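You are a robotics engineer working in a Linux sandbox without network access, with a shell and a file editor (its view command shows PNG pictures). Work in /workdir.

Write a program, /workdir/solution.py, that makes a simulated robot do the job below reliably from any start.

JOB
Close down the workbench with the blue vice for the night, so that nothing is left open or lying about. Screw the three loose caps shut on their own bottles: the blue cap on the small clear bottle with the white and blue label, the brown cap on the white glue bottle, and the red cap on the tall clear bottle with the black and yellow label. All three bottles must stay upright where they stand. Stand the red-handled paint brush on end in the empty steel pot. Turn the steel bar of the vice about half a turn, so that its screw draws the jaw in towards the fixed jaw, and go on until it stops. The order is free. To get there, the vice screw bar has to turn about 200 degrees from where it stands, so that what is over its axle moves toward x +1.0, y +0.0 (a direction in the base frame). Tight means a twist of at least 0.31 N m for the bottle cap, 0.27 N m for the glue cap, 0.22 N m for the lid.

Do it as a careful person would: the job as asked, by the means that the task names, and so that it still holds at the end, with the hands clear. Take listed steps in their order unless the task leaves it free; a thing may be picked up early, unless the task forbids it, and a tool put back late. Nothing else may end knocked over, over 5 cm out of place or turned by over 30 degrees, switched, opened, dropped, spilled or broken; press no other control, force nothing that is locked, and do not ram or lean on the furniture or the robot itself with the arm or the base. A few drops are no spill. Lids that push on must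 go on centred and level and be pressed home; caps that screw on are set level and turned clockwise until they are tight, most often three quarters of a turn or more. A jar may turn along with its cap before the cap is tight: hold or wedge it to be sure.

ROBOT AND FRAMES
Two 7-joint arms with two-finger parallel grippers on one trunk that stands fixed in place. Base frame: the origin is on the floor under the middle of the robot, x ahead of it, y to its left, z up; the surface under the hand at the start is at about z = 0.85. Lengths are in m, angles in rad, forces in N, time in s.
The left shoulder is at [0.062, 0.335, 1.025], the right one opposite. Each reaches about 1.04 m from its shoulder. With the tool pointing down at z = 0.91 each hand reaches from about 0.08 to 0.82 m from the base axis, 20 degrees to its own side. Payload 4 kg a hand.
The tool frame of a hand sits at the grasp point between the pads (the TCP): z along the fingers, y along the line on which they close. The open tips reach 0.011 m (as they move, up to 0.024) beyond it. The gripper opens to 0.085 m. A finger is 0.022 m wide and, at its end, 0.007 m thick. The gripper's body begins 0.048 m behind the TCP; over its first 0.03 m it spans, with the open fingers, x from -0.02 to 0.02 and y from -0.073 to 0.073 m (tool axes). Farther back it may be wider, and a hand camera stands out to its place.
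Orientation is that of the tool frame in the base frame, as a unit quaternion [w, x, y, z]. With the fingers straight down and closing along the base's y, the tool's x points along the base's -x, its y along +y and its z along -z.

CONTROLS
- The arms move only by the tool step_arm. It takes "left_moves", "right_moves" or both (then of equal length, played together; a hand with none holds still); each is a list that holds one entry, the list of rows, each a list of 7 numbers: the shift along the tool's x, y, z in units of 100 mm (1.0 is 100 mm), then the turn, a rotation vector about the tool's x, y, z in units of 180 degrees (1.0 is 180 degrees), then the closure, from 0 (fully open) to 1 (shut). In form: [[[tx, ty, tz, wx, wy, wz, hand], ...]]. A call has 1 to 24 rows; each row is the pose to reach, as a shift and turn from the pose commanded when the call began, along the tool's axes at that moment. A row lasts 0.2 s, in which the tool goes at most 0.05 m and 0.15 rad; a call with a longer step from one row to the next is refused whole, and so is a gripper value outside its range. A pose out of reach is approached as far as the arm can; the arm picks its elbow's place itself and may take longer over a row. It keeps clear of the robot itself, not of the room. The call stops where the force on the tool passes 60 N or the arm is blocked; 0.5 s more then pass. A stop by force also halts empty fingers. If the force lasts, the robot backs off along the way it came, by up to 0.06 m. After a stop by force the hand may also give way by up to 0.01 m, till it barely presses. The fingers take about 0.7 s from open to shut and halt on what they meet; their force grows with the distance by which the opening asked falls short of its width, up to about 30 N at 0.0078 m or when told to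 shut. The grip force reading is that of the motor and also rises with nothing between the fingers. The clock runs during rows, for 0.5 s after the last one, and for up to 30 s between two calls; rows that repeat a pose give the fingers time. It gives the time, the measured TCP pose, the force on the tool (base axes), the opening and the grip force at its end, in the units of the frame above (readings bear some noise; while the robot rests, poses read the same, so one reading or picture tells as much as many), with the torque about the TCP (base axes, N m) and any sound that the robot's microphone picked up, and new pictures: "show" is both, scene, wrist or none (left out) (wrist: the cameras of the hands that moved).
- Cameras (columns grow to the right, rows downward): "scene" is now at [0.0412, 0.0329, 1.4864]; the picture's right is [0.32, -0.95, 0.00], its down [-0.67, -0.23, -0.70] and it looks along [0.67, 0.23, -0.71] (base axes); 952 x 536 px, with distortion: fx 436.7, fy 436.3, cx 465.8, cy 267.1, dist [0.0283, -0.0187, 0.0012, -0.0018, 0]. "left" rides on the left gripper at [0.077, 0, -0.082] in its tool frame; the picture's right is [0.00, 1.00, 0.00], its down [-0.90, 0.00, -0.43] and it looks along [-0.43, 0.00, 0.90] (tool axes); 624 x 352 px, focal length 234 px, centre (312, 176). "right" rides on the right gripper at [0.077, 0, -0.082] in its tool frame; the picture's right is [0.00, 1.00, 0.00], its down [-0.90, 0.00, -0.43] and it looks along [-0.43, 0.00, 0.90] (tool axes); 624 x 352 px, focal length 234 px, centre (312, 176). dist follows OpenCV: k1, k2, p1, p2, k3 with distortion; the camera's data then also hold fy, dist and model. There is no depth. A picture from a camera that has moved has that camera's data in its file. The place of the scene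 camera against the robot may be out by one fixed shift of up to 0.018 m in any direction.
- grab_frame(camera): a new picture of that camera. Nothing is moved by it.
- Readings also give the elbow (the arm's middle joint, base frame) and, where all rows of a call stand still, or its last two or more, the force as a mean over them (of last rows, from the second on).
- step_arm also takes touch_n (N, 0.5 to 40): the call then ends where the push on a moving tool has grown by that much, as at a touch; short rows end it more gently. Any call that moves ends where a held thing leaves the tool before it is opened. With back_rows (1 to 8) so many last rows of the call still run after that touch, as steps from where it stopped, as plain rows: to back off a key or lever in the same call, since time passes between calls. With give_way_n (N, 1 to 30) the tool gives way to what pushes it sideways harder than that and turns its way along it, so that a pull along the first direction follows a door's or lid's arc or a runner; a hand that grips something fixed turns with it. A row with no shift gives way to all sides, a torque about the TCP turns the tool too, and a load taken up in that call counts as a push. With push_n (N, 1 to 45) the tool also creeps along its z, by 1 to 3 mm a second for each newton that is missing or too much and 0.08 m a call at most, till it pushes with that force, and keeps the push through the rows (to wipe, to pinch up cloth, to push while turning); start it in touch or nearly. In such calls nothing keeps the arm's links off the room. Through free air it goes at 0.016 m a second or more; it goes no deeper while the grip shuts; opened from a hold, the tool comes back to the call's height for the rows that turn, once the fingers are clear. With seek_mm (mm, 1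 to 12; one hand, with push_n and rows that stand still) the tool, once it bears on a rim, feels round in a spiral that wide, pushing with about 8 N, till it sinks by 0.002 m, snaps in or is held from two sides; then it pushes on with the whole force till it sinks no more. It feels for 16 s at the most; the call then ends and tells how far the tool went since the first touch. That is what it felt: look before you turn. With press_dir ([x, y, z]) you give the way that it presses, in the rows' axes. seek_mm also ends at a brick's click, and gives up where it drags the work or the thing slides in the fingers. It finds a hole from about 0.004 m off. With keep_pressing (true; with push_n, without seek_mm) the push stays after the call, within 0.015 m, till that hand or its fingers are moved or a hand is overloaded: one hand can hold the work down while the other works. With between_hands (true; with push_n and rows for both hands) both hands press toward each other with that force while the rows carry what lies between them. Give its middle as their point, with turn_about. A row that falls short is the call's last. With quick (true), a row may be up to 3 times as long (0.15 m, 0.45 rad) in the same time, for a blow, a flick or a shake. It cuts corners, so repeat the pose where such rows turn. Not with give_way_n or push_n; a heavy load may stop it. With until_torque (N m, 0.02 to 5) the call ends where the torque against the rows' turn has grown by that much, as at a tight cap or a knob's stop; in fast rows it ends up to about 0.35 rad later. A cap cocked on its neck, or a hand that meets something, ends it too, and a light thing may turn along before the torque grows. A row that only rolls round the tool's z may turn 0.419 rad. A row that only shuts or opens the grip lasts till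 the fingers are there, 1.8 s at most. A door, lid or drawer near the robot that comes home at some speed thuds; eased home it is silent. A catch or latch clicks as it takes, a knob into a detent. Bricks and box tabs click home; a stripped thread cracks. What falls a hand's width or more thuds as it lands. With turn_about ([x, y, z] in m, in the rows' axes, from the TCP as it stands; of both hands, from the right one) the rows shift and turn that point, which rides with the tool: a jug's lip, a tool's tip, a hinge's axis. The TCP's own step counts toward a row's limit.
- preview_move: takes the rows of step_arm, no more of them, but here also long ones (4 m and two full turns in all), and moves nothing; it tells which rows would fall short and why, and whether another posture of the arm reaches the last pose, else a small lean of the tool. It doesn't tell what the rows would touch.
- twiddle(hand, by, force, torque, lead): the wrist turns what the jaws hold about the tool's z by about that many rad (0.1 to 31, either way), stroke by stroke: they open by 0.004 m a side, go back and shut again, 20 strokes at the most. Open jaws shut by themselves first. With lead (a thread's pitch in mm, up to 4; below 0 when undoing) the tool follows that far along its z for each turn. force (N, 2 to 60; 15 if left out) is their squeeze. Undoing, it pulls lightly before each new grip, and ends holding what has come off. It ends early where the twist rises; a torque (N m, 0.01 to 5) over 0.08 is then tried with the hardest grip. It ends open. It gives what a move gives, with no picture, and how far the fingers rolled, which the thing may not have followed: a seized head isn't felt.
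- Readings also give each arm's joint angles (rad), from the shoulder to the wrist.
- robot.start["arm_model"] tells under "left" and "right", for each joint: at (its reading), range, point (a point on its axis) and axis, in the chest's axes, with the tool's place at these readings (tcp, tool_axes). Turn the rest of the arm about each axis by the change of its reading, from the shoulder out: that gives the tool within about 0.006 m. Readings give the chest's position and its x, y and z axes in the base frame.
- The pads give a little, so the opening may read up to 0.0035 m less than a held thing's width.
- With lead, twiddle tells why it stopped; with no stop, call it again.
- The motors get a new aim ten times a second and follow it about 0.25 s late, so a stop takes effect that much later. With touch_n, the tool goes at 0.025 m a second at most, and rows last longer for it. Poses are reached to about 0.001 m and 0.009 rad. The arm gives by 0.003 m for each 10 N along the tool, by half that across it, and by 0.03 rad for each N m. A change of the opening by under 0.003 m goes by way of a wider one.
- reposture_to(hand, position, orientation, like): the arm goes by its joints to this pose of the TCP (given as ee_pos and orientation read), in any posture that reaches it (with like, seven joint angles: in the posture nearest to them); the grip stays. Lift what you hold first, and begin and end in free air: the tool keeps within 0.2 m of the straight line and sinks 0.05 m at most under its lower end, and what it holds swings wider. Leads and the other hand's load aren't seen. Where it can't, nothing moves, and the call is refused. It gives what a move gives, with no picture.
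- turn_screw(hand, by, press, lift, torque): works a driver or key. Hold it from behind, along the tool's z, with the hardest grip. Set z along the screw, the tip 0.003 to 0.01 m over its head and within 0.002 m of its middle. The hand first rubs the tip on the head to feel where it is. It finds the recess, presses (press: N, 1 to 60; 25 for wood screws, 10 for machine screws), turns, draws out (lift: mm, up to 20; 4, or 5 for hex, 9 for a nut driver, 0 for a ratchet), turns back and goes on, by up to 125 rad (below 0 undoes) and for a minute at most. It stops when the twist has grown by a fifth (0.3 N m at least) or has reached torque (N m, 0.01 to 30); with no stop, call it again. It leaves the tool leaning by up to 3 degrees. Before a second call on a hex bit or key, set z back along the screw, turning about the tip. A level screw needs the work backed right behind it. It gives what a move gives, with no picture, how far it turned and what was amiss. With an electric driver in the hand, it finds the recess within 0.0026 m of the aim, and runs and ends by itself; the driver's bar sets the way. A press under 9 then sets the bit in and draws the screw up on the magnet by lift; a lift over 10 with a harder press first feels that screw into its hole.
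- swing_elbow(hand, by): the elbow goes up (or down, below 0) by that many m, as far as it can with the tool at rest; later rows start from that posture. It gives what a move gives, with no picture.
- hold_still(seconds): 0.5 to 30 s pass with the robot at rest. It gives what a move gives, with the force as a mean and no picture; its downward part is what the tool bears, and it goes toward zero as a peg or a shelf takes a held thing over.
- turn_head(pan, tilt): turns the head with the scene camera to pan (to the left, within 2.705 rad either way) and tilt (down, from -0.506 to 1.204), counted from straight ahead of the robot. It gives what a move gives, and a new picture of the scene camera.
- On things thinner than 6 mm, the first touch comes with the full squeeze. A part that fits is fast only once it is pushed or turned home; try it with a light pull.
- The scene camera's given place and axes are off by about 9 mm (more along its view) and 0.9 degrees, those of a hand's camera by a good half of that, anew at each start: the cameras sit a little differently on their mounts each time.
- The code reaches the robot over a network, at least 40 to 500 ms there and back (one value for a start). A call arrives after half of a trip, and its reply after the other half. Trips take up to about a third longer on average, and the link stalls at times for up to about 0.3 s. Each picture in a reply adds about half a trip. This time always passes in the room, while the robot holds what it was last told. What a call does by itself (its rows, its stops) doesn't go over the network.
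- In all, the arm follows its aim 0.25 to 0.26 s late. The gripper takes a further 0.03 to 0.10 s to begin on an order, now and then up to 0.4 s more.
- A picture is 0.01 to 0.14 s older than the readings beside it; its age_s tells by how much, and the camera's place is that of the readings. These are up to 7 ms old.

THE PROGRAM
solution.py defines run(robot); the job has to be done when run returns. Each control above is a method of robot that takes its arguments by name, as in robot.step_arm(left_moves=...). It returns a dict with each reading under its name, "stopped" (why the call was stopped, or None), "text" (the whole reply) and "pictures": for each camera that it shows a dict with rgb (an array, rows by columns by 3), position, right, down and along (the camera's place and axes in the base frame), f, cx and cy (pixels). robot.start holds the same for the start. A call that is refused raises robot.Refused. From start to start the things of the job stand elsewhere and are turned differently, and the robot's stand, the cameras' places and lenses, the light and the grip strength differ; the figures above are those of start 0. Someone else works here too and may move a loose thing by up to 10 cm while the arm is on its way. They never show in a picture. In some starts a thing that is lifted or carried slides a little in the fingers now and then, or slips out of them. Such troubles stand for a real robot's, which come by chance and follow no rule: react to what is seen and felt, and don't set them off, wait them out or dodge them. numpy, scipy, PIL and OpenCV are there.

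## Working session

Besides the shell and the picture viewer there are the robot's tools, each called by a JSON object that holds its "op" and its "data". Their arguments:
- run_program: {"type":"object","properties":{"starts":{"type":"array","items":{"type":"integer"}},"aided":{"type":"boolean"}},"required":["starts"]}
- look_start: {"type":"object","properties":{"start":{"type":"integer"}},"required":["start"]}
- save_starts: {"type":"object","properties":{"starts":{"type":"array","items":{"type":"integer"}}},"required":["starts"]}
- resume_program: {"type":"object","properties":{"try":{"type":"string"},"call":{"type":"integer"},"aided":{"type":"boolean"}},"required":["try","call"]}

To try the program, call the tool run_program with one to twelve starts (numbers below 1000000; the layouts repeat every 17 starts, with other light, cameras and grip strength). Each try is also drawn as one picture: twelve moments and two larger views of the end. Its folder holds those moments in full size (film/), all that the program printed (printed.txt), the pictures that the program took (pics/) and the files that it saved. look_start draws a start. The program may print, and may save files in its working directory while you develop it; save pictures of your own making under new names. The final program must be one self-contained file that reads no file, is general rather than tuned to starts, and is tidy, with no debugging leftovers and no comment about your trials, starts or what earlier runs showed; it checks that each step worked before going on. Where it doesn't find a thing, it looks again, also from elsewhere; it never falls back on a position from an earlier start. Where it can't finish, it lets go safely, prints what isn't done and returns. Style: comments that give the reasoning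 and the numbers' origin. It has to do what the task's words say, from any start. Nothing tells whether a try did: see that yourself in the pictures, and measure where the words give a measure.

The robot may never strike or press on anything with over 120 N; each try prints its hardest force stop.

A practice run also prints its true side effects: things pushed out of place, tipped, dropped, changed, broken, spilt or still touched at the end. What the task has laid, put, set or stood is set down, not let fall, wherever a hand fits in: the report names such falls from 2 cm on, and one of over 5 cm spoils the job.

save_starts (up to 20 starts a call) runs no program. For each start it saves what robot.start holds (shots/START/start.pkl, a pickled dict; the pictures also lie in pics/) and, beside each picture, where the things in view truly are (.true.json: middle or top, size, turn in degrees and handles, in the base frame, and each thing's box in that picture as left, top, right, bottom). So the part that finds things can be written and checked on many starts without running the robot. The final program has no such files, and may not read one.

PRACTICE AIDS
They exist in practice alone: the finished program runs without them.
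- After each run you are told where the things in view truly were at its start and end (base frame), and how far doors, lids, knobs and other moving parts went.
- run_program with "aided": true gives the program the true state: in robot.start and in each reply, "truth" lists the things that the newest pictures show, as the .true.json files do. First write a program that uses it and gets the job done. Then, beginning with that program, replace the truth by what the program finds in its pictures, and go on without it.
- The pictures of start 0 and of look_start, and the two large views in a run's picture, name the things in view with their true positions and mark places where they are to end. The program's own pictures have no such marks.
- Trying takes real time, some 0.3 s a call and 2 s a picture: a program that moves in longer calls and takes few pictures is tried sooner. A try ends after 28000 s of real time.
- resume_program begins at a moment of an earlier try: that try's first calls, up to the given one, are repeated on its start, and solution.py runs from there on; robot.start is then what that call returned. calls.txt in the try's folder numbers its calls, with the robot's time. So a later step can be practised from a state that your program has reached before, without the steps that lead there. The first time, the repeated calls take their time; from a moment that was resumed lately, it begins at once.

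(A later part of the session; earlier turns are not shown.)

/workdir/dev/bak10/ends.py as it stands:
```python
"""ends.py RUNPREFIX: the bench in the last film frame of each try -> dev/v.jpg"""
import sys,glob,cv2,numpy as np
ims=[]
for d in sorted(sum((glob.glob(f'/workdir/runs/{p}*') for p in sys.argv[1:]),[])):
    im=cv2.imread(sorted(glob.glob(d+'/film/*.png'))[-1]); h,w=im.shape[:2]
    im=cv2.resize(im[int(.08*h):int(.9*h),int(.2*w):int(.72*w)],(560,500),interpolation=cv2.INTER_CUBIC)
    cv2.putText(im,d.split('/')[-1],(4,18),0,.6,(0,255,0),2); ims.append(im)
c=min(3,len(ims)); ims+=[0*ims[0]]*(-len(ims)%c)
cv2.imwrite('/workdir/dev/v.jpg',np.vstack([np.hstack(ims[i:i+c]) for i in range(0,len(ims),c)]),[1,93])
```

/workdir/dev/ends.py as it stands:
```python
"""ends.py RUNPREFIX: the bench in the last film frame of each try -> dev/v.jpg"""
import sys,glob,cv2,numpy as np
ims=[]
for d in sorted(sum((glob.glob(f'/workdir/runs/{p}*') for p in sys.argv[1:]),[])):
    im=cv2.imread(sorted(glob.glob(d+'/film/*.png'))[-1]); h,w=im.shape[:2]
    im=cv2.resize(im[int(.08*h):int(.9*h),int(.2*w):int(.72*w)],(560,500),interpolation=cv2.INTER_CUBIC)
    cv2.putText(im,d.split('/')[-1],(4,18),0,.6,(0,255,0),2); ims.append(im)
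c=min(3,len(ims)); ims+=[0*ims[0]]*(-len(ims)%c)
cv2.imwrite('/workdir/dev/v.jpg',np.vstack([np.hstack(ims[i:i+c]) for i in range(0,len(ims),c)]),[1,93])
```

View /workdir/dev/v.jpg

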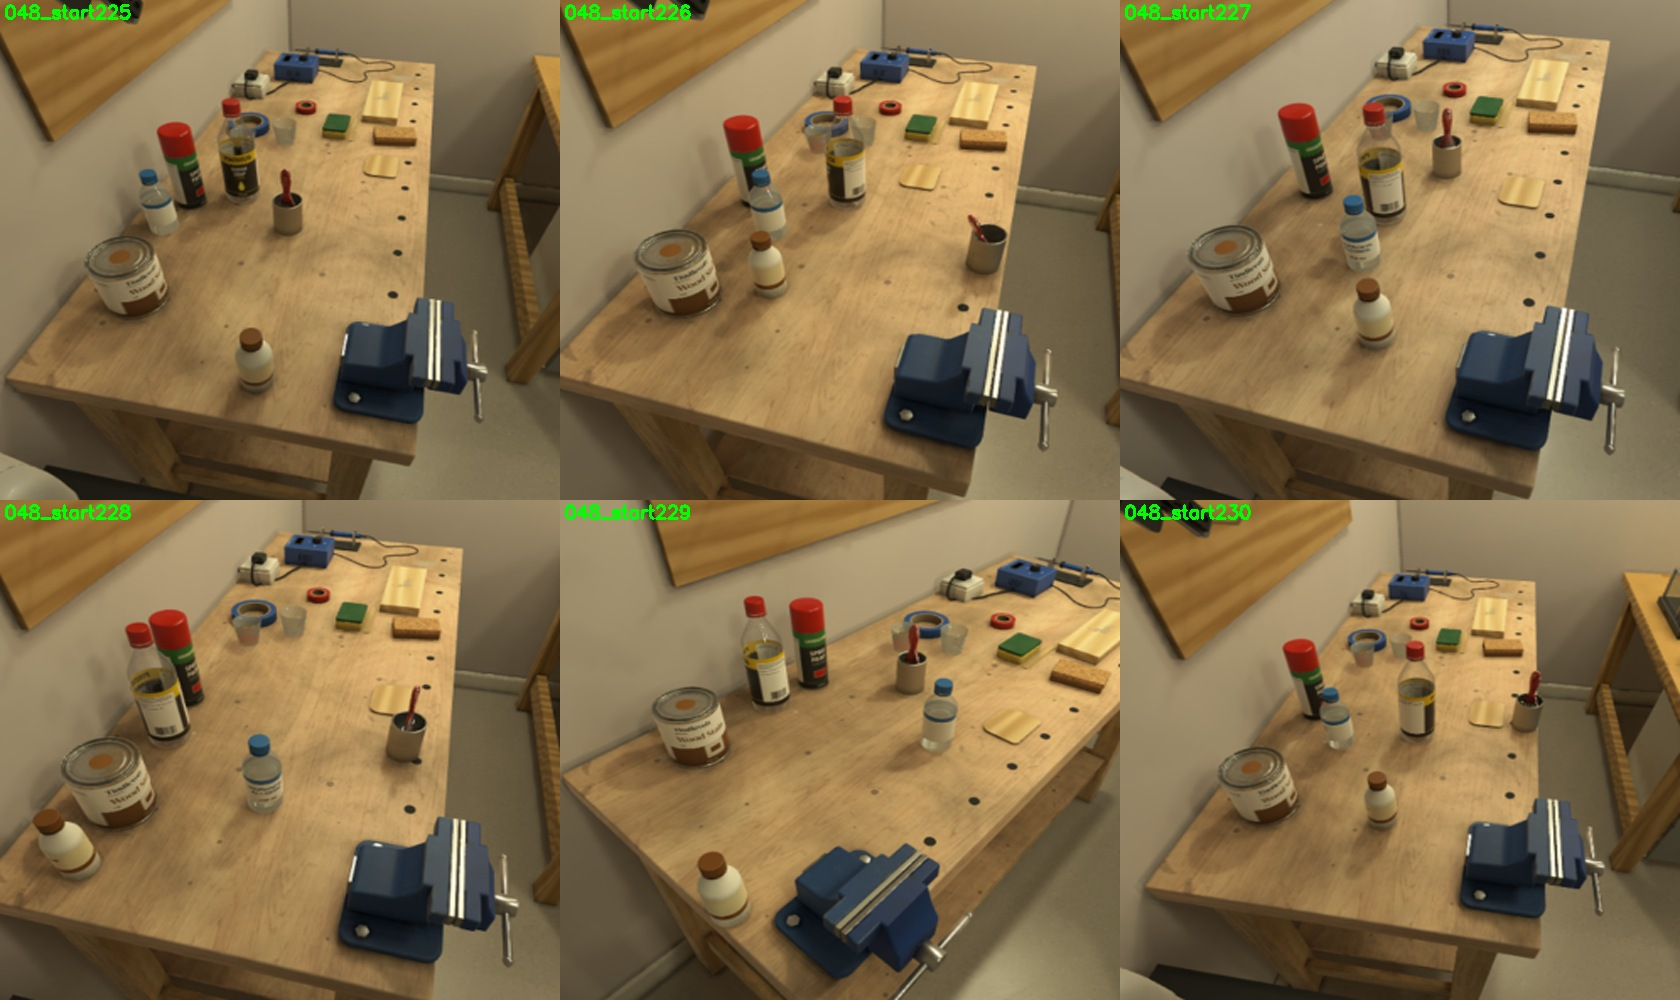

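{"op": "run_program", "data": {"starts": [231,232,233,234,235]}}

```text
start 231: the program ran to its end; ended at 633 s after 367 calls; force stops 0; side effects: none; picture: runs/049_start231/film.png
truly, at the start (base frame, m): alcohol bottle middle [0.63, 0.36, 0.924], turned 88.0 degrees; round glue bottle middle [0.336, 0.489, 0.914], turned 73.0 degrees; sugar soap bottle middle [0.599, 0.516, 0.971], turned -18.0 degrees; paint brush middle [0.801, 0.178, 0.856], turned -38.0 degrees; brush pot middle [0.868, 0.359, 0.89], turned -91.0 degrees; vice screw bar middle [0.38, -0.099, 0.896], turned to 200.0 degrees (shut 0.0, open 200.0); vice jaw middle [0.38, -0.024, 0.92], slid to 0.0033 (shut 0.0, open 0.08); wood stain tin middle [0.45, 0.475, 0.909], turned -10.0 degrees; glue cap middle [0.51, 0.21, 0.858], turned -90.0 degrees; bottle cap middle [0.6, 0.21, 0.858], turned -90.0 degrees
truly, at the end (base frame, m): alcohol bottle middle [0.63, 0.36, 0.924], turned 89.0 degrees; round glue bottle middle [0.338, 0.488, 0.914], turned 72.0 degrees; sugar soap bottle middle [0.6, 0.515, 0.971], turned -17.0 degrees; paint brush middle [0.878, 0.374, 0.924], turned -123.0 degrees; brush pot middle [0.868, 0.359, 0.89], turned -91.0 degrees; foam model stand middle [1.564, -1.413, 0.943], turned -90.0 degrees; vice screw bar middle [0.38, -0.095, 0.896], turned to -0.0 degrees (shut 0.0, open 200.0); lid middle [0.6, 0.515, 1.086], turned 58.0 degrees
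truly, parts that move: vice screw bar turns from 0 (shut) to 200 (open) degrees: 200 at the start, -0 to 200 on the way, -0 at the end; vice jaw slides from 0 (shut) to 80 (open) mm: 3.3 at the start, -0 to 3.3 on the way, -0 at the end; left side bench drawer slides from 0 (shut) to 385 (open) mm: 0 at the start, 0 to 0 on the way, 0 at the end
Done closing the glue bottle: tight at 0.43 N m after 263 degrees.
Done closing the small bottle: tight at 0.49 N m after 265 degrees.
Done closing the tall bottle: tight at 0.38 N m after 266 degrees.
While standing the brush in the pot: the left arm was stopped on its way: stopped (left hand): the held thing left the tool; the commanded pose is now the measured one.
Done standing the brush in the pot: it stands on end.
Done closing the vice: at its stop after 201 degrees.
All five jobs are done.

start 232: the program ran to its end; ended at 554 s after 334 calls; force stops 0; side effects: none; picture: runs/049_start232/film.png
truly, at the start (base frame, m): alcohol bottle middle [0.6, 0.279, 0.924], turned 4.0 degrees; round glue bottle middle [0.468, 0.173, 0.914], turned 69.0 degrees; sugar soap bottle middle [0.812, 0.335, 0.971], turned 141.0 degrees; paint brush middle [0.589, 0.03, 0.856], turned -13.0 degrees; brush pot middle [0.823, 0.203, 0.89], turned 115.0 degrees; foam model stand middle [1.615, -1.462, 0.943], turned -90.0 degrees; vice screw bar middle [0.43, -0.148, 0.896], turned to 200.0 degrees (shut 0.0, open 200.0); vice jaw middle [0.43, -0.074, 0.92], slid to 0.0033 (shut 0.0, open 0.08); wood stain tin middle [0.5, 0.425, 0.909], turned -10.0 degrees; glue cap middle [0.56, 0.164, 0.858], turned -90.0 degrees
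truly, at the end (base frame, m): alcohol bottle middle [0.601, 0.279, 0.924], turned 3.0 degrees; round glue bottle middle [0.468, 0.174, 0.914], turned 69.0 degrees; sugar soap bottle middle [0.812, 0.335, 0.971], turned 141.0 degrees; paint brush middle [0.839, 0.21, 0.923], turned -156.0 degrees; brush pot middle [0.823, 0.203, 0.89], turned 115.0 degrees; foam model stand middle [1.615, -1.462, 0.943], turned -90.0 degrees; vice screw bar middle [0.43, -0.145, 0.896], turned to -0.0 degrees (shut 0.0, open 200.0); glue cap middle [0.468, 0.174, 0.974], turned 122.0 degrees
truly, parts that move: vice screw bar turns from 0 (shut) to 200 (open) degrees: 200 at the start, -0 to 200 on the way, -0 at the end; vice jaw slides from 0 (shut) to 80 (open) mm: 3.3 at the start, -0 to 3.3 on the way, -0 at the end; left side bench drawer slides from 0 (shut) to 385 (open) mm: 0 at the start, 0 to 0 on the way, 0 at the end
Done closing the glue bottle: tight at 0.45 N m after 263 degrees.
Done closing the small bottle: tight at 0.54 N m after 264 degrees.
While closing the tall bottle: the left arm was stopped on its way: stopped (left hand): the held thing left the tool; the commanded pose is now the measured one.
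While closing the tall bottle: the red cap cannot be reached.
While standing the brush in the pot: the right arm was stopped on its way: stopped (right hand): the held thing left the tool; the commanded pose is now the measured one.
Done standing the brush in the pot: it stands on end.
Done closing the vice: at its stop after 201 degrees.
While closing the tall bottle: no pair of grips reaches the tall bottle and its cap.
Not done: closing the tall bottle.

start 233: the program ran to its end; ended at 983 s after 509 calls; force stops 0; side effects: none; picture: runs/049_start233/film.png
truly, at the start (base frame, m): alcohol bottle middle [0.596, 0.384, 0.924], turned -139.0 degrees; round glue bottle middle [0.399, 0.268, 0.914], turned 95.0 degrees; sugar soap bottle middle [0.804, 0.276, 0.971], turned 59.0 degrees; paint brush middle [0.634, -0.009, 0.856], turned -100.0 degrees; brush pot middle [0.739, -0.006, 0.89], turned -61.0 degrees; vice screw bar middle [0.38, -0.149, 0.896], turned to 200.0 degrees (shut 0.0, open 200.0); vice jaw middle [0.38, -0.074, 0.92], slid to 0.0033 (shut 0.0, open 0.08); glue cap middle [0.403, 0.12, 0.858], turned -90.0 degrees; bottle cap middle [0.493, 0.12, 0.858], turned -90.0 degrees; wood stain tin middle [0.45, 0.425, 0.909], turned -10.0 degrees
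truly, at the end (base frame, m): alcohol bottle middle [0.596, 0.384, 0.924], turned -139.0 degrees; round glue bottle middle [0.4, 0.267, 0.914], turned 95.0 degrees; sugar soap bottle middle [0.806, 0.276, 0.971], turned 58.0 degrees; paint brush middle [0.741, -0.009, 0.931], turned -28.0 degrees; brush pot middle [0.739, -0.006, 0.89], turned -61.0 degrees; foam model stand middle [1.564, -1.463, 0.943], turned -90.0 degrees; vice screw bar middle [0.38, -0.145, 0.896], turned to -0.0 degrees (shut 0.0, open 200.0); glue cap middle [0.4, 0.267, 0.974], turned 52.0 degrees
truly, parts that move: vice screw bar turns from 0 (shut) to 200 (open) degrees: 200 at the start, -0 to 200 on the way, -0 at the end; vice jaw slides from 0 (shut) to 80 (open) mm: 3.3 at the start, -0 to 3.3 on the way, -0 at the end; left side bench drawer slides from 0 (shut) to 385 (open) mm: 0 at the start, 0 to 0 on the way, 0 at the end
Done closing the glue bottle: tight at 0.49 N m after 266 degrees.
Done closing the small bottle: tight at 0.47 N m after 260 degrees.
While closing the tall bottle: the left arm was stopped on its way: stopped (left hand): the held thing left the tool; the commanded pose is now the measured one.
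While closing the tall bottle: the red cap is not quite as it was seen before.
While closing the tall bottle: the left arm was stopped on its way: stopped (left hand): the held thing left the tool; the commanded pose is now the measured one.
While closing the tall bottle: the red cap is not quite as it was seen before.
While closing the tall bottle: the red cap is not quite as it was seen before.
While closing the tall bottle: the left arm was stopped on its way: stopped (left hand): the held thing left the tool; the commanded pose is now the measured one.
While closing the tall bottle: the red cap is not quite as it was seen before.
Done closing the tall bottle: tight at 0.41 N m after 265 degrees.
Done standing the brush in the pot: it stands on end.
Done closing the vice: at its stop after 199 degrees.
All five jobs are done.

start 234: the program ran to its end; ended at 531 s after 316 calls; force stops 0; side effects: none; picture: runs/049_start234/film.png
truly, at the start (base frame, m): alcohol bottle middle [0.607, 0.369, 0.924], turned 32.0 degrees; round glue bottle middle [0.278, 0.265, 0.914], turned -3.0 degrees; sugar soap bottle middle [0.816, 0.322, 0.971], turned 155.0 degrees; paint brush middle [0.501, 0.044, 0.856], turned 92.0 degrees; brush pot middle [0.62, 0.02, 0.89], turned -170.0 degrees; vice screw bar middle [0.38, -0.099, 0.896], turned to 200.0 degrees (shut 0.0, open 200.0); vice jaw middle [0.38, -0.024, 0.92], slid to 0.0033 (shut 0.0, open 0.08); wood stain tin middle [0.45, 0.475, 0.909], turned -10.0 degrees; glue cap middle [0.387, 0.17, 0.858], turned -90.0 degrees; bottle cap middle [0.477, 0.17, 0.858], turned -90.0 degrees
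truly, at the end (base frame, m): alcohol bottle middle [0.607, 0.369, 0.924], turned 33.0 degrees; round glue bottle middle [0.279, 0.265, 0.914], turned -4.0 degrees; sugar soap bottle middle [0.817, 0.321, 0.971], turned 154.0 degrees; paint brush middle [0.614, 0.036, 0.924], turned -69.0 degrees; brush pot middle [0.62, 0.02, 0.89], turned -170.0 degrees; vice screw bar middle [0.38, -0.095, 0.896], turned to -0.0 degrees (shut 0.0, open 200.0); glue cap middle [0.279, 0.265, 0.974], turned 57.0 degrees
truly, parts that move: vice screw bar turns from 0 (shut) to 200 (open) degrees: 200 at the start, -0 to 200 on the way, -0 at the end; vice jaw slides from 0 (shut) to 80 (open) mm: 3.3 at the start, -0 to 3.3 on the way, -0 at the end; left side bench drawer slides from 0 (shut) to 385 (open) mm: 0 at the start, 0 to 0 on the way, 0 at the end
Done closing the glue bottle: tight at 0.42 N m after 263 degrees.
Done closing the small bottle: tight at 0.49 N m after 263 degrees.
Done closing the tall bottle: tight at 0.38 N m after 262 degrees.
While standing the brush in the pot: the brush has slipped out of the fingers.
Done standing the brush in the pot: it stands on end.
Done closing the vice: at its stop after 199 degrees.
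All five jobs are done.

start 235: the program ran to its end; ended at 521 s after 331 calls; force stops 0; side effects: none; picture: runs/049_start235/film.png
truly, at the start (base frame, m): alcohol bottle middle [0.699, 0.23, 0.924], turned 68.0 degrees; round glue bottle middle [0.684, 0.335, 0.914], turned 104.0 degrees; sugar soap bottle middle [0.912, 0.214, 0.971], turned 31.0 degrees; paint brush middle [0.67, -0.004, 0.856], turned 123.0 degrees; brush pot middle [0.899, 0.097, 0.89], turned -152.0 degrees; foam model stand middle [1.564, -1.463, 0.943], turned -90.0 degrees; vice screw bar middle [0.38, -0.149, 0.896], turned to 200.0 degrees (shut 0.0, open 200.0); vice jaw middle [0.38, -0.074, 0.92], slid to 0.0033 (shut 0.0, open 0.08); wood stain tin middle [0.45, 0.425, 0.909], turned -10.0 degrees; glue cap middle [0.607, 0.12, 0.858], turned -90.0 degrees
truly, at the end (base frame, m): alcohol bottle middle [0.699, 0.23, 0.924], turned 68.0 degrees; round glue bottle middle [0.684, 0.335, 0.914], turned 104.0 degrees; sugar soap bottle middle [0.915, 0.215, 0.971], turned 31.0 degrees; paint brush middle [0.912, 0.108, 0.924], turned -141.0 degrees; brush pot middle [0.899, 0.097, 0.89], turned -152.0 degrees; foam model stand middle [1.564, -1.463, 0.943], turned -90.0 degrees; vice screw bar middle [0.38, -0.145, 0.896], turned to -0.0 degrees (shut 0.0, open 200.0)
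truly, parts that move: vice screw bar turns from 0 (shut) to 200 (open) degrees: 200 at the start, -0 to 200 on the way, -0 at the end; vice jaw slides from 0 (shut) to 80 (open) mm: 3.3 at the start, -0 to 3.3 on the way, -0 at the end; left side bench drawer slides from 0 (shut) to 385 (open) mm: 0 at the start, 0 to 0 on the way, 0 at the end
Done closing the glue bottle: tight at 0.49 N m after 264 degrees.
Done closing the small bottle: tight at 0.49 N m after 263 degrees.
Done closing the tall bottle: tight at 0.38 N m after 265 degrees.
Done standing the brush in the pot: it stands on end.
Done closing the vice: at its stop after 201 degrees.
All five jobs are done.
```

```bash
cd /workdir/dev; python3 ends.py 049; ls ../runs/049_start232; cat ../runs/049_start232/printed.txt; ls ../runs/049_start232/pics | tail -60 | tr '\n' ' '
```

```text
calls.txt
film
film.png
pics
printed.txt
solution.py
Done closing the glue bottle: tight at 0.45 N m after 263 degrees.
Done closing the small bottle: tight at 0.54 N m after 264 degrees.
While closing the tall bottle: the left arm was stopped on its way: stopped (left hand): the held thing left the tool; the commanded pose is now the measured one.
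While closing the tall bottle: the red cap cannot be reached.
While standing the brush in the pot: the right arm was stopped on its way: stopped (right hand): the held thing left the tool; the commanded pose is now the measured one.
Done standing the brush in the pot: it stands on end.
Done closing the vice: at its stop after 201 degrees.
While closing the tall bottle: no pair of grips reaches the tall bottle and its cap.
Not done: closing the tall bottle.
272_scene.json 272_scene.png 275_left.json 275_left.png 278_left.json 278_left.png 283_left.json 283_left.png 284_right.json 284_right.png 285_scene.json 285_scene.png 287_right.json 287_right.png 302_left.json 302_left.png 306_left.json 306_left.png 314_left.json 314_left.png 315_right.json 315_right.png 316_scene.json 316_scene.png 319_left.json 319_left.png 320_right.json 320_right.png 321_scene.json 321_scene.png 322_left.json 322_left.png 323_right.json 323_right.png 324_scene.json 324_scene.png 336_left.json 336_left.png 337_right.json 337_right.png 338_scene.json 338_scene.png 341_left.json 341_left.png 342_right.json 342_right.png 343_scene.json 343_scene.png 345_right.json 345_right.png 354_right.json 354_right.png 362_right.json 362_right.png 364_left.json 364_left.png 365_right.json 365_right.png 366_scene.json 366_scene.png 
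```

View /workdir/dev/v.jpg

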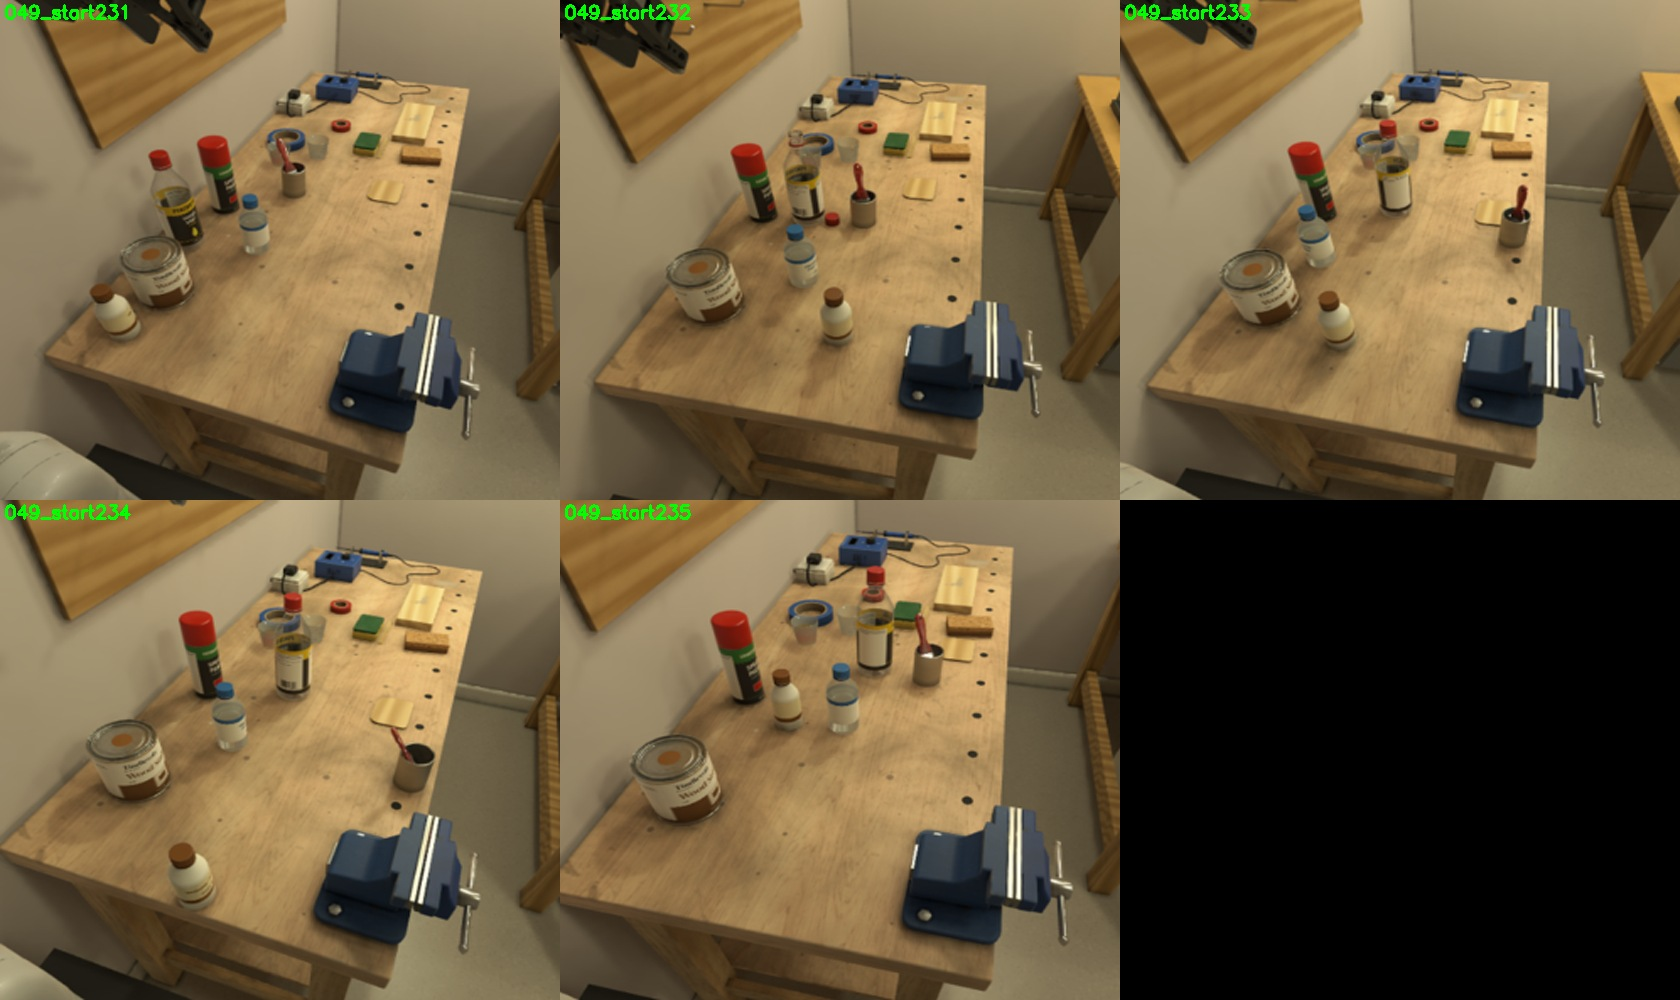

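View /workdir/runs/049_start232/film.png

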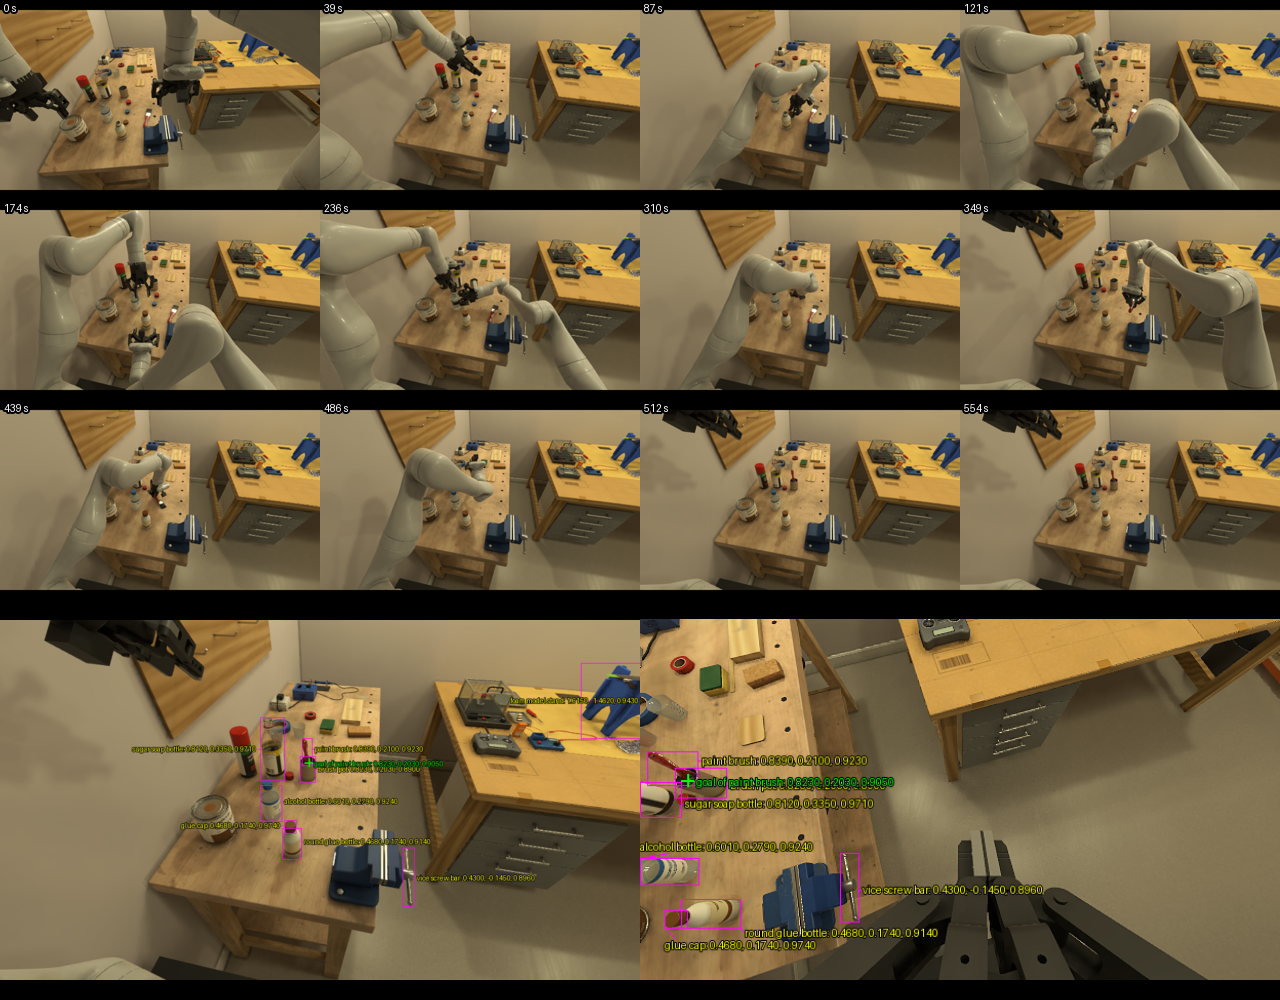

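```bash
cd /workdir/dev; wc -l head.py kin.py room.py plan.py arm.py cam.py find.py eyes.py jobs.py; cat head.py room.py
```

```text
    13 head.py
   120 kin.py
   211 room.py
   607 plan.py
   174 arm.py
   202 cam.py
   243 find.py
   302 eyes.py
   491 jobs.py
  2363 total
"""Closes down the workbench: three caps screwed on, the brush stood in its pot, the vice drawn shut.

The file builds up from the arms' kinematics to run(), which is at its end:
  Room      holds where the things are, and tells how near the arms come to them.
  planning  picks grips, postures and ways that clear everything, from many candidates at once.
  Arm       turns poses into the robot's calls.
  Eyes      learns how the cameras sit, and finds the things by fitting their outlines to the pictures.
  Work      does the five jobs, checks each step by sight or feel, and begins anew after a mishap.

The sizes and colours below are those of the things themselves and of the bench that the vice is bolted to.
Where anything stands is found from the pictures of the run. Lengths are in m, angles in rad and forces
in N, in the base frame unless it says otherwise.
"""
from collections import namedtuple
from copy import copy
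from kin import *

# ------------------------------------------------------------------ what the things measure

BENCH_Z = 0.85
FULL_OPEN = 0.085

# Heights count from the bench. ring: height and radius of the coloured ring under the thread.
# holds: heights at which the body is straight. tight: the twist that the job asks for.
Bottle = namedtuple("Bottle", "cap radius shoulder top ring holds tight")
BOTTLES = {
    "tall bottle": Bottle("red cap", 0.038, 0.165, 0.243, (0.218, 0.016), (0.07, 0.10, 0.125, 0.142), 0.22),
    "small bottle": Bottle("blue cap", 0.029, 0.112, 0.148, (0.130, 0.0145), (0.045, 0.06, 0.078), 0.31),
    "glue bottle": Bottle("brown cap", 0.026, 0.098, 0.128, (0.110, 0.014), (0.04, 0.052, 0.066), 0.27),
}
# sink: how far the cap drops over the neck before its thread catches.
Cap = namedtuple("Cap", "radius height sink")
CAPS = {
    "red cap": Cap(0.0175, 0.022, 0.015),
    "blue cap": Cap(0.015, 0.016, 0.010),
    "brown cap": Cap(0.015, 0.016, 0.010),
}
UPRIGHT, ON_SIDE = about(Y, [0, np.pi / 2])  # a cap's axes; z points to its closed end
END_OVER_END = about(X, np.pi)
POT_RADIUS, POT_HEIGHT = 0.030, 0.080
BRUSH_HALF = 0.077
TALLEST = 0.26  # the tall bottle with its cap, and a little more

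# Everything round, as stacked cylinders (radius, top). A neck counts with its cap on.
OUTLINES = {"pot": [(POT_RADIUS, POT_HEIGHT)], "tin": [(0.055, 0.119)], "spray can": [(0.033, 0.202)]}
OUTLINES.update({name: [(cap.radius, cap.height)] for name, cap in CAPS.items()})
OUTLINES.update({name: [(b.radius, b.shoulder), (0.5 * b.radius + 0.011, 0.5 * (b.shoulder + b.ring[0])),
                        (CAPS[b.cap].radius, b.top + 0.007)] for name, b in BOTTLES.items()})

# The vice is bolted to the bench, so it carries the frame of the fixed furniture: the origin lies
# on the bench's level under the middle of the bar, u runs along the bench, v along the screw
# towards the wall. Boxes are (u from, u to, v from, v to, z from, z to).
AXLE_Z, BAR_HALF = 0.046, 0.082
BENCH = (-0.13, 1.5, 0.071, 0.69, -0.85, 0.0)
VICE = [(-0.086, 0.086, 0.070, 0.199, 0.0, 0.016),  # foot
        (-0.078, 0.078, 0.160, 0.186, 0.0, 0.024),  # bolts
        (-0.039, 0.039, 0.072, 0.192, 0.0, 0.078),  # body
        (-0.039, 0.039, 0.072, 0.135, 0.0, 0.112),
        (-0.072, 0.072, 0.048, 0.104, 0.098, 0.126),  # jaws
        (-0.038, 0.038, 0.016, 0.072, 0.026, 0.085),  # slide
        (-0.038, 0.038, 0.030, 0.072, 0.085, 0.120)]
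BAR = (-BAR_HALF, BAR_HALF, -0.016, 0.016, 0.0, 0.085)
SURROUNDINGS = [(-2.0, 2.0, 0.69, 2.0, -1.0, 2.0),  # wall
                (0.165, 2.0, 0.665, 2.0, 0.265, 0.70),  # tool board
                (0.29, 2.0, 0.61, 2.0, 0.42, 0.48),  # its hooks
                (0.1, 2.0, -2.0, -0.40, -1.0, 0.15)]  # the neighbouring bench
MAST = [(-0.04, 0.0, 0.05, 1.40), (0.0, 0.0, 2.0, 0.76)]  # the head's post, the robot's deck
HEAD = np.array([-0.01, 0.0, 1.48, 0.12])


def tip_reach(width):
    """How far the finger tips stand beyond the TCP: they swing on links 57.5 mm long."""
    return np.sqrt(0.0575 ** 2 - (0.037 - (FULL_OPEN - width) / 2) ** 2) - 0.033


FINGER_BALLS = 16


def hand_balls(width, load=()):
    """The hand as balls (x, y, z, radius) in tool axes: fingers, then the rest, then the load."""
    half, tip = width / 2, tip_reach(width)
    knuckle, crank = tip - 0.047, -0.087 + 0.28 * (FULL_OPEN - width)
    finger = [(x, half + 0.004, tip - back, 0.006) for x in (-0.0055, 0.0055) for back in (0.0055, 0.017, 0.029)]
    finger += [(x, half + 0.009, knuckle, 0.012) for x in (-0.009, 0.009)]
    links = [(x, 0.5 * half + 0.011, 0.5 * knuckle - 0.039, 0.011) for x in (-0.01, 0.01)]
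    links += [(0, half + 0.02, knuckle - 0.003, 0.014), (0, 0.06, crank, 0.016),
              (0, 0.5 * half + 0.04, 0.5 * (knuckle + crank), 0.015)]
    body = [(0, 0, -0.083, 0.026)] + [(0, 0, -z, 0.041) for z in (0.112, 0.15, 0.19, 0.23, 0.27)]
    body += [(0.081, y, -0.098, 0.025) for y in (-0.009, 0.009)] + [(0.05, 0, -0.115, 0.015)]
    body += [(0.066, y, -0.148, 0.026) for y in (-0.028, 0, 0.028)] + [(-0.035, y, -0.1, 0.026) for y in (-0.01, 0.01)]
    mirror = np.array([1, -1, 1, 1])
    return np.vstack([finger, finger * mirror, links, links * mirror, body, np.reshape(load, (-1, 4))])


HAND_BALLS = len(hand_balls(0.0))


def carry(balls, p, rot):
    """Balls given in tool axes, at a pose or a stack of poses."""
    centres = p[..., None, :] + balls[:, :3] @ np.swapaxes(rot, -1, -2)
    return np.concatenate([centres, np.broadcast_to(balls[:, 3:], centres.shape[:-1] + (1,))], -1)


def arm_balls(chain, q, hand):
    """The hand's balls, then 7 for wrist and forearm, 9 for elbow and upper arm, 4 for the foot."""
    p, rot, points, axes = chain.forward(q)
    shoulder, elbow, wrist = points[..., 1, :], points[..., 3, :], points[..., 5, :]
    parts = [(wrist + s * axes[..., 5, :], 0.045) for s in (-0.024, 0.024)]
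    parts += [(wrist + t * (elbow - wrist), r) for t, r in
              ((0.17, 0.048), (0.34, 0.046), (0.5, 0.05), (0.66, 0.052), (0.83, 0.055))]
    parts += [(elbow + s * axes[..., 3, :], 0.053) for s in (-0.028, 0.028)]
    parts += [(elbow + t * (shoulder - elbow), 0.055) for t in np.linspace(0.12, 0.88, 7)]
    parts += [(shoulder - drop * Z, 0.065) for drop in (0.0, 0.08, 0.16, 0.24)]
    links = np.stack([np.concatenate([c, np.full(c.shape[:-1] + (1,), r)], -1) for c, r in parts], -2)
    return np.concatenate([carry(hand, p, rot), links], -2).astype(np.float32)


def between(balls, others):
    """Least gap between each set of balls in a stack and one other set."""
    a, b = balls[..., :3], others[:, :3]
    square = (a * a).sum(-1)[..., None] + (b * b).sum(-1) - 2 * a @ b.T
    return ((np.sqrt(np.maximum(square, 0)) - others[:, 3]).min(-1) - balls[..., 3]).min(-1)


def to_box(u, v, z, box):
    parts = [np.maximum(low - c, c - high) for c, low, high in zip((u, v, z), box[::2], box[1::2])]
    inside = np.minimum(np.maximum(np.maximum(parts[0], parts[1]), parts[2]), 0)
    return np.sqrt(sum(np.maximum(part, 0) ** 2 for part in parts)) + inside


def to_cylinder(x, y, z, cx, cy, radius, top):
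    out, up = np.sqrt((x - cx) ** 2 + (y - cy) ** 2) - radius, z - top
    return np.sqrt(np.maximum(out, 0) ** 2 + np.maximum(up, 0) ** 2) + np.minimum(np.maximum(out, up), 0)


class Room:
    """Where the things were last seen, and how near a set of balls comes to them."""

    def __init__(self):
        self.at = {}  # name -> (x, y) of round things, (x, y, yaw) of the vice and the lying brush
        self.lie = dict.fromkeys(CAPS, UPRIGHT)
        self.turned = {}  # bottle with its cap on -> how far that has been turned since it was seated
        self.brush_in_pot = False
        self.unknown = True  # anything may stand anywhere on the bench

    def changed(self, name, place, lie=UPRIGHT):
        """The same room with one thing somewhere else."""
        room = copy(self)
        room.at, room.lie = {**self.at, name: np.asarray(place)}, {**self.lie, name: lie}
        return room

    def stands(self, name):
        return abs(self.lie.get(name, UPRIGHT)[2, 2]) > 0.5

    def cap_frame(self, name, plain=False):
        """The middle of a loose cap's rim, and its axes; with plain, those of an upright cap in its place."""
        cap, axes = CAPS[name], UPRIGHT if plain else self.lie[name]
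        height = cap.height / 2 if plain or self.stands(name) else cap.radius
        return np.append(self.at[name], BENCH_Z + height) - cap.height / 2 * axes[:, 2], axes

    def frame(self, name):
        x, y, yaw = self.at[name]
        return np.array([x, y, BENCH_Z]), about(Z, yaw)

    def local(self, points, name="vice"):
        origin, axes = self.frame(name)
        return np.moveaxis(((points - origin) @ axes).astype(np.float32), -1, 0)

    def inland(self, points):
        """How far points are from the bench's open edges; below zero they are over the floor."""
        u, v, _ = self.local(points)
        return np.minimum(u - BENCH[0], v - BENCH[2])

    def distances(self, centres):
        """Yields each thing's name and its distance from every centre."""
        x, y, z = np.moveaxis(centres.astype(np.float32), -1, 0)
        for cylinder in MAST:
            yield "robot", to_cylinder(x, y, z, *cylinder)
        yield "robot", np.linalg.norm(centres - HEAD[:3].astype(np.float32), axis=-1) - HEAD[3]
        for name, place in self.at.items():
            outline = OUTLINES.get(name, [])
            if name in CAPS and not self.stands(name):
                outline = [(np.hypot(CAPS[name].radius, CAPS[name].height / 2), 2 * CAPS[name].radius)]
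            if name == "pot" and self.brush_in_pot:
                outline = outline + [(0.06, 2 * BRUSH_HALF + 0.005)]  # it may lean any way
            for radius, top in outline:
                yield name, to_cylinder(x, y, z, float(place[0]), float(place[1]), radius, BENCH_Z + top)
        if "brush" in self.at:
            uvz = self.local(centres, "brush")
            yield "brush", to_box(*uvz, (0.0, BRUSH_HALF, -0.018, 0.018, 0, 0.012))
            yield "brush", to_box(*uvz, (-BRUSH_HALF, 0.0, -0.01, 0.01, 0, 0.011))
        if "vice" not in self.at:
            yield "clutter", z - (BENCH_Z + TALLEST)
            return
        uvz = self.local(centres)
        if self.unknown:
            yield "clutter", to_box(*uvz, (*BENCH[:5], TALLEST))
        yield "bench", to_box(*uvz, BENCH)
        yield "bar", to_box(*uvz, BAR)
        for box in VICE + SURROUNDINGS:
            yield "fixed", to_box(*uvz, box)
        # Past the farthest thing of the job the bench holds small things, a cup of liquid among them.
        last = max(self.local(np.append(place[:2], 0))[0] for place in self.at.values())
        yield "clutter", to_box(*uvz, (max(float(last) + 0.06, 0.6), 2.0, BENCH[2], BENCH[3], 0.0, 0.075))

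    def gap(self, balls, touch=(), loaded=0, ignore=()):
        """Least clearance of each set of balls; fingers and load may meet what touch names."""
        radius = balls[..., 3]
        least = np.full(radius.shape, np.inf, np.float32)
        # The rest of the hand comes close to what the fingers hold, but its place there is well known.
        allowance = np.full(radius.shape[-1], 0.006, np.float32)
        allowance[:FINGER_BALLS] = allowance[HAND_BALLS:HAND_BALLS + loaded] = 1.0
        for name, distance in self.distances(balls[..., :3]):
            if name not in ignore:
                np.minimum(least, distance + allowance if name in touch else distance, out=least)
        return (least - radius).min(-1)

    def arm_gap(self, chain, q, hand, touch=(), other=None, ignore=()):
        balls = arm_balls(chain, q, hand)
        gap = self.gap(balls[..., :-4, :], touch, len(hand) - HAND_BALLS, ignore)
        own = np.linalg.norm(balls[..., :len(hand), None, :3] - balls[..., None, -11::2, :3], axis=-1)
        gap = np.minimum(gap, (own - balls[..., :len(hand), None, 3]).min((-1, -2)) - 0.075)
        # The controller keeps its own distance between the arms, so they get a centimetre more.
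        return gap if other is None else np.minimum(gap, between(balls, other) - 0.01)
```

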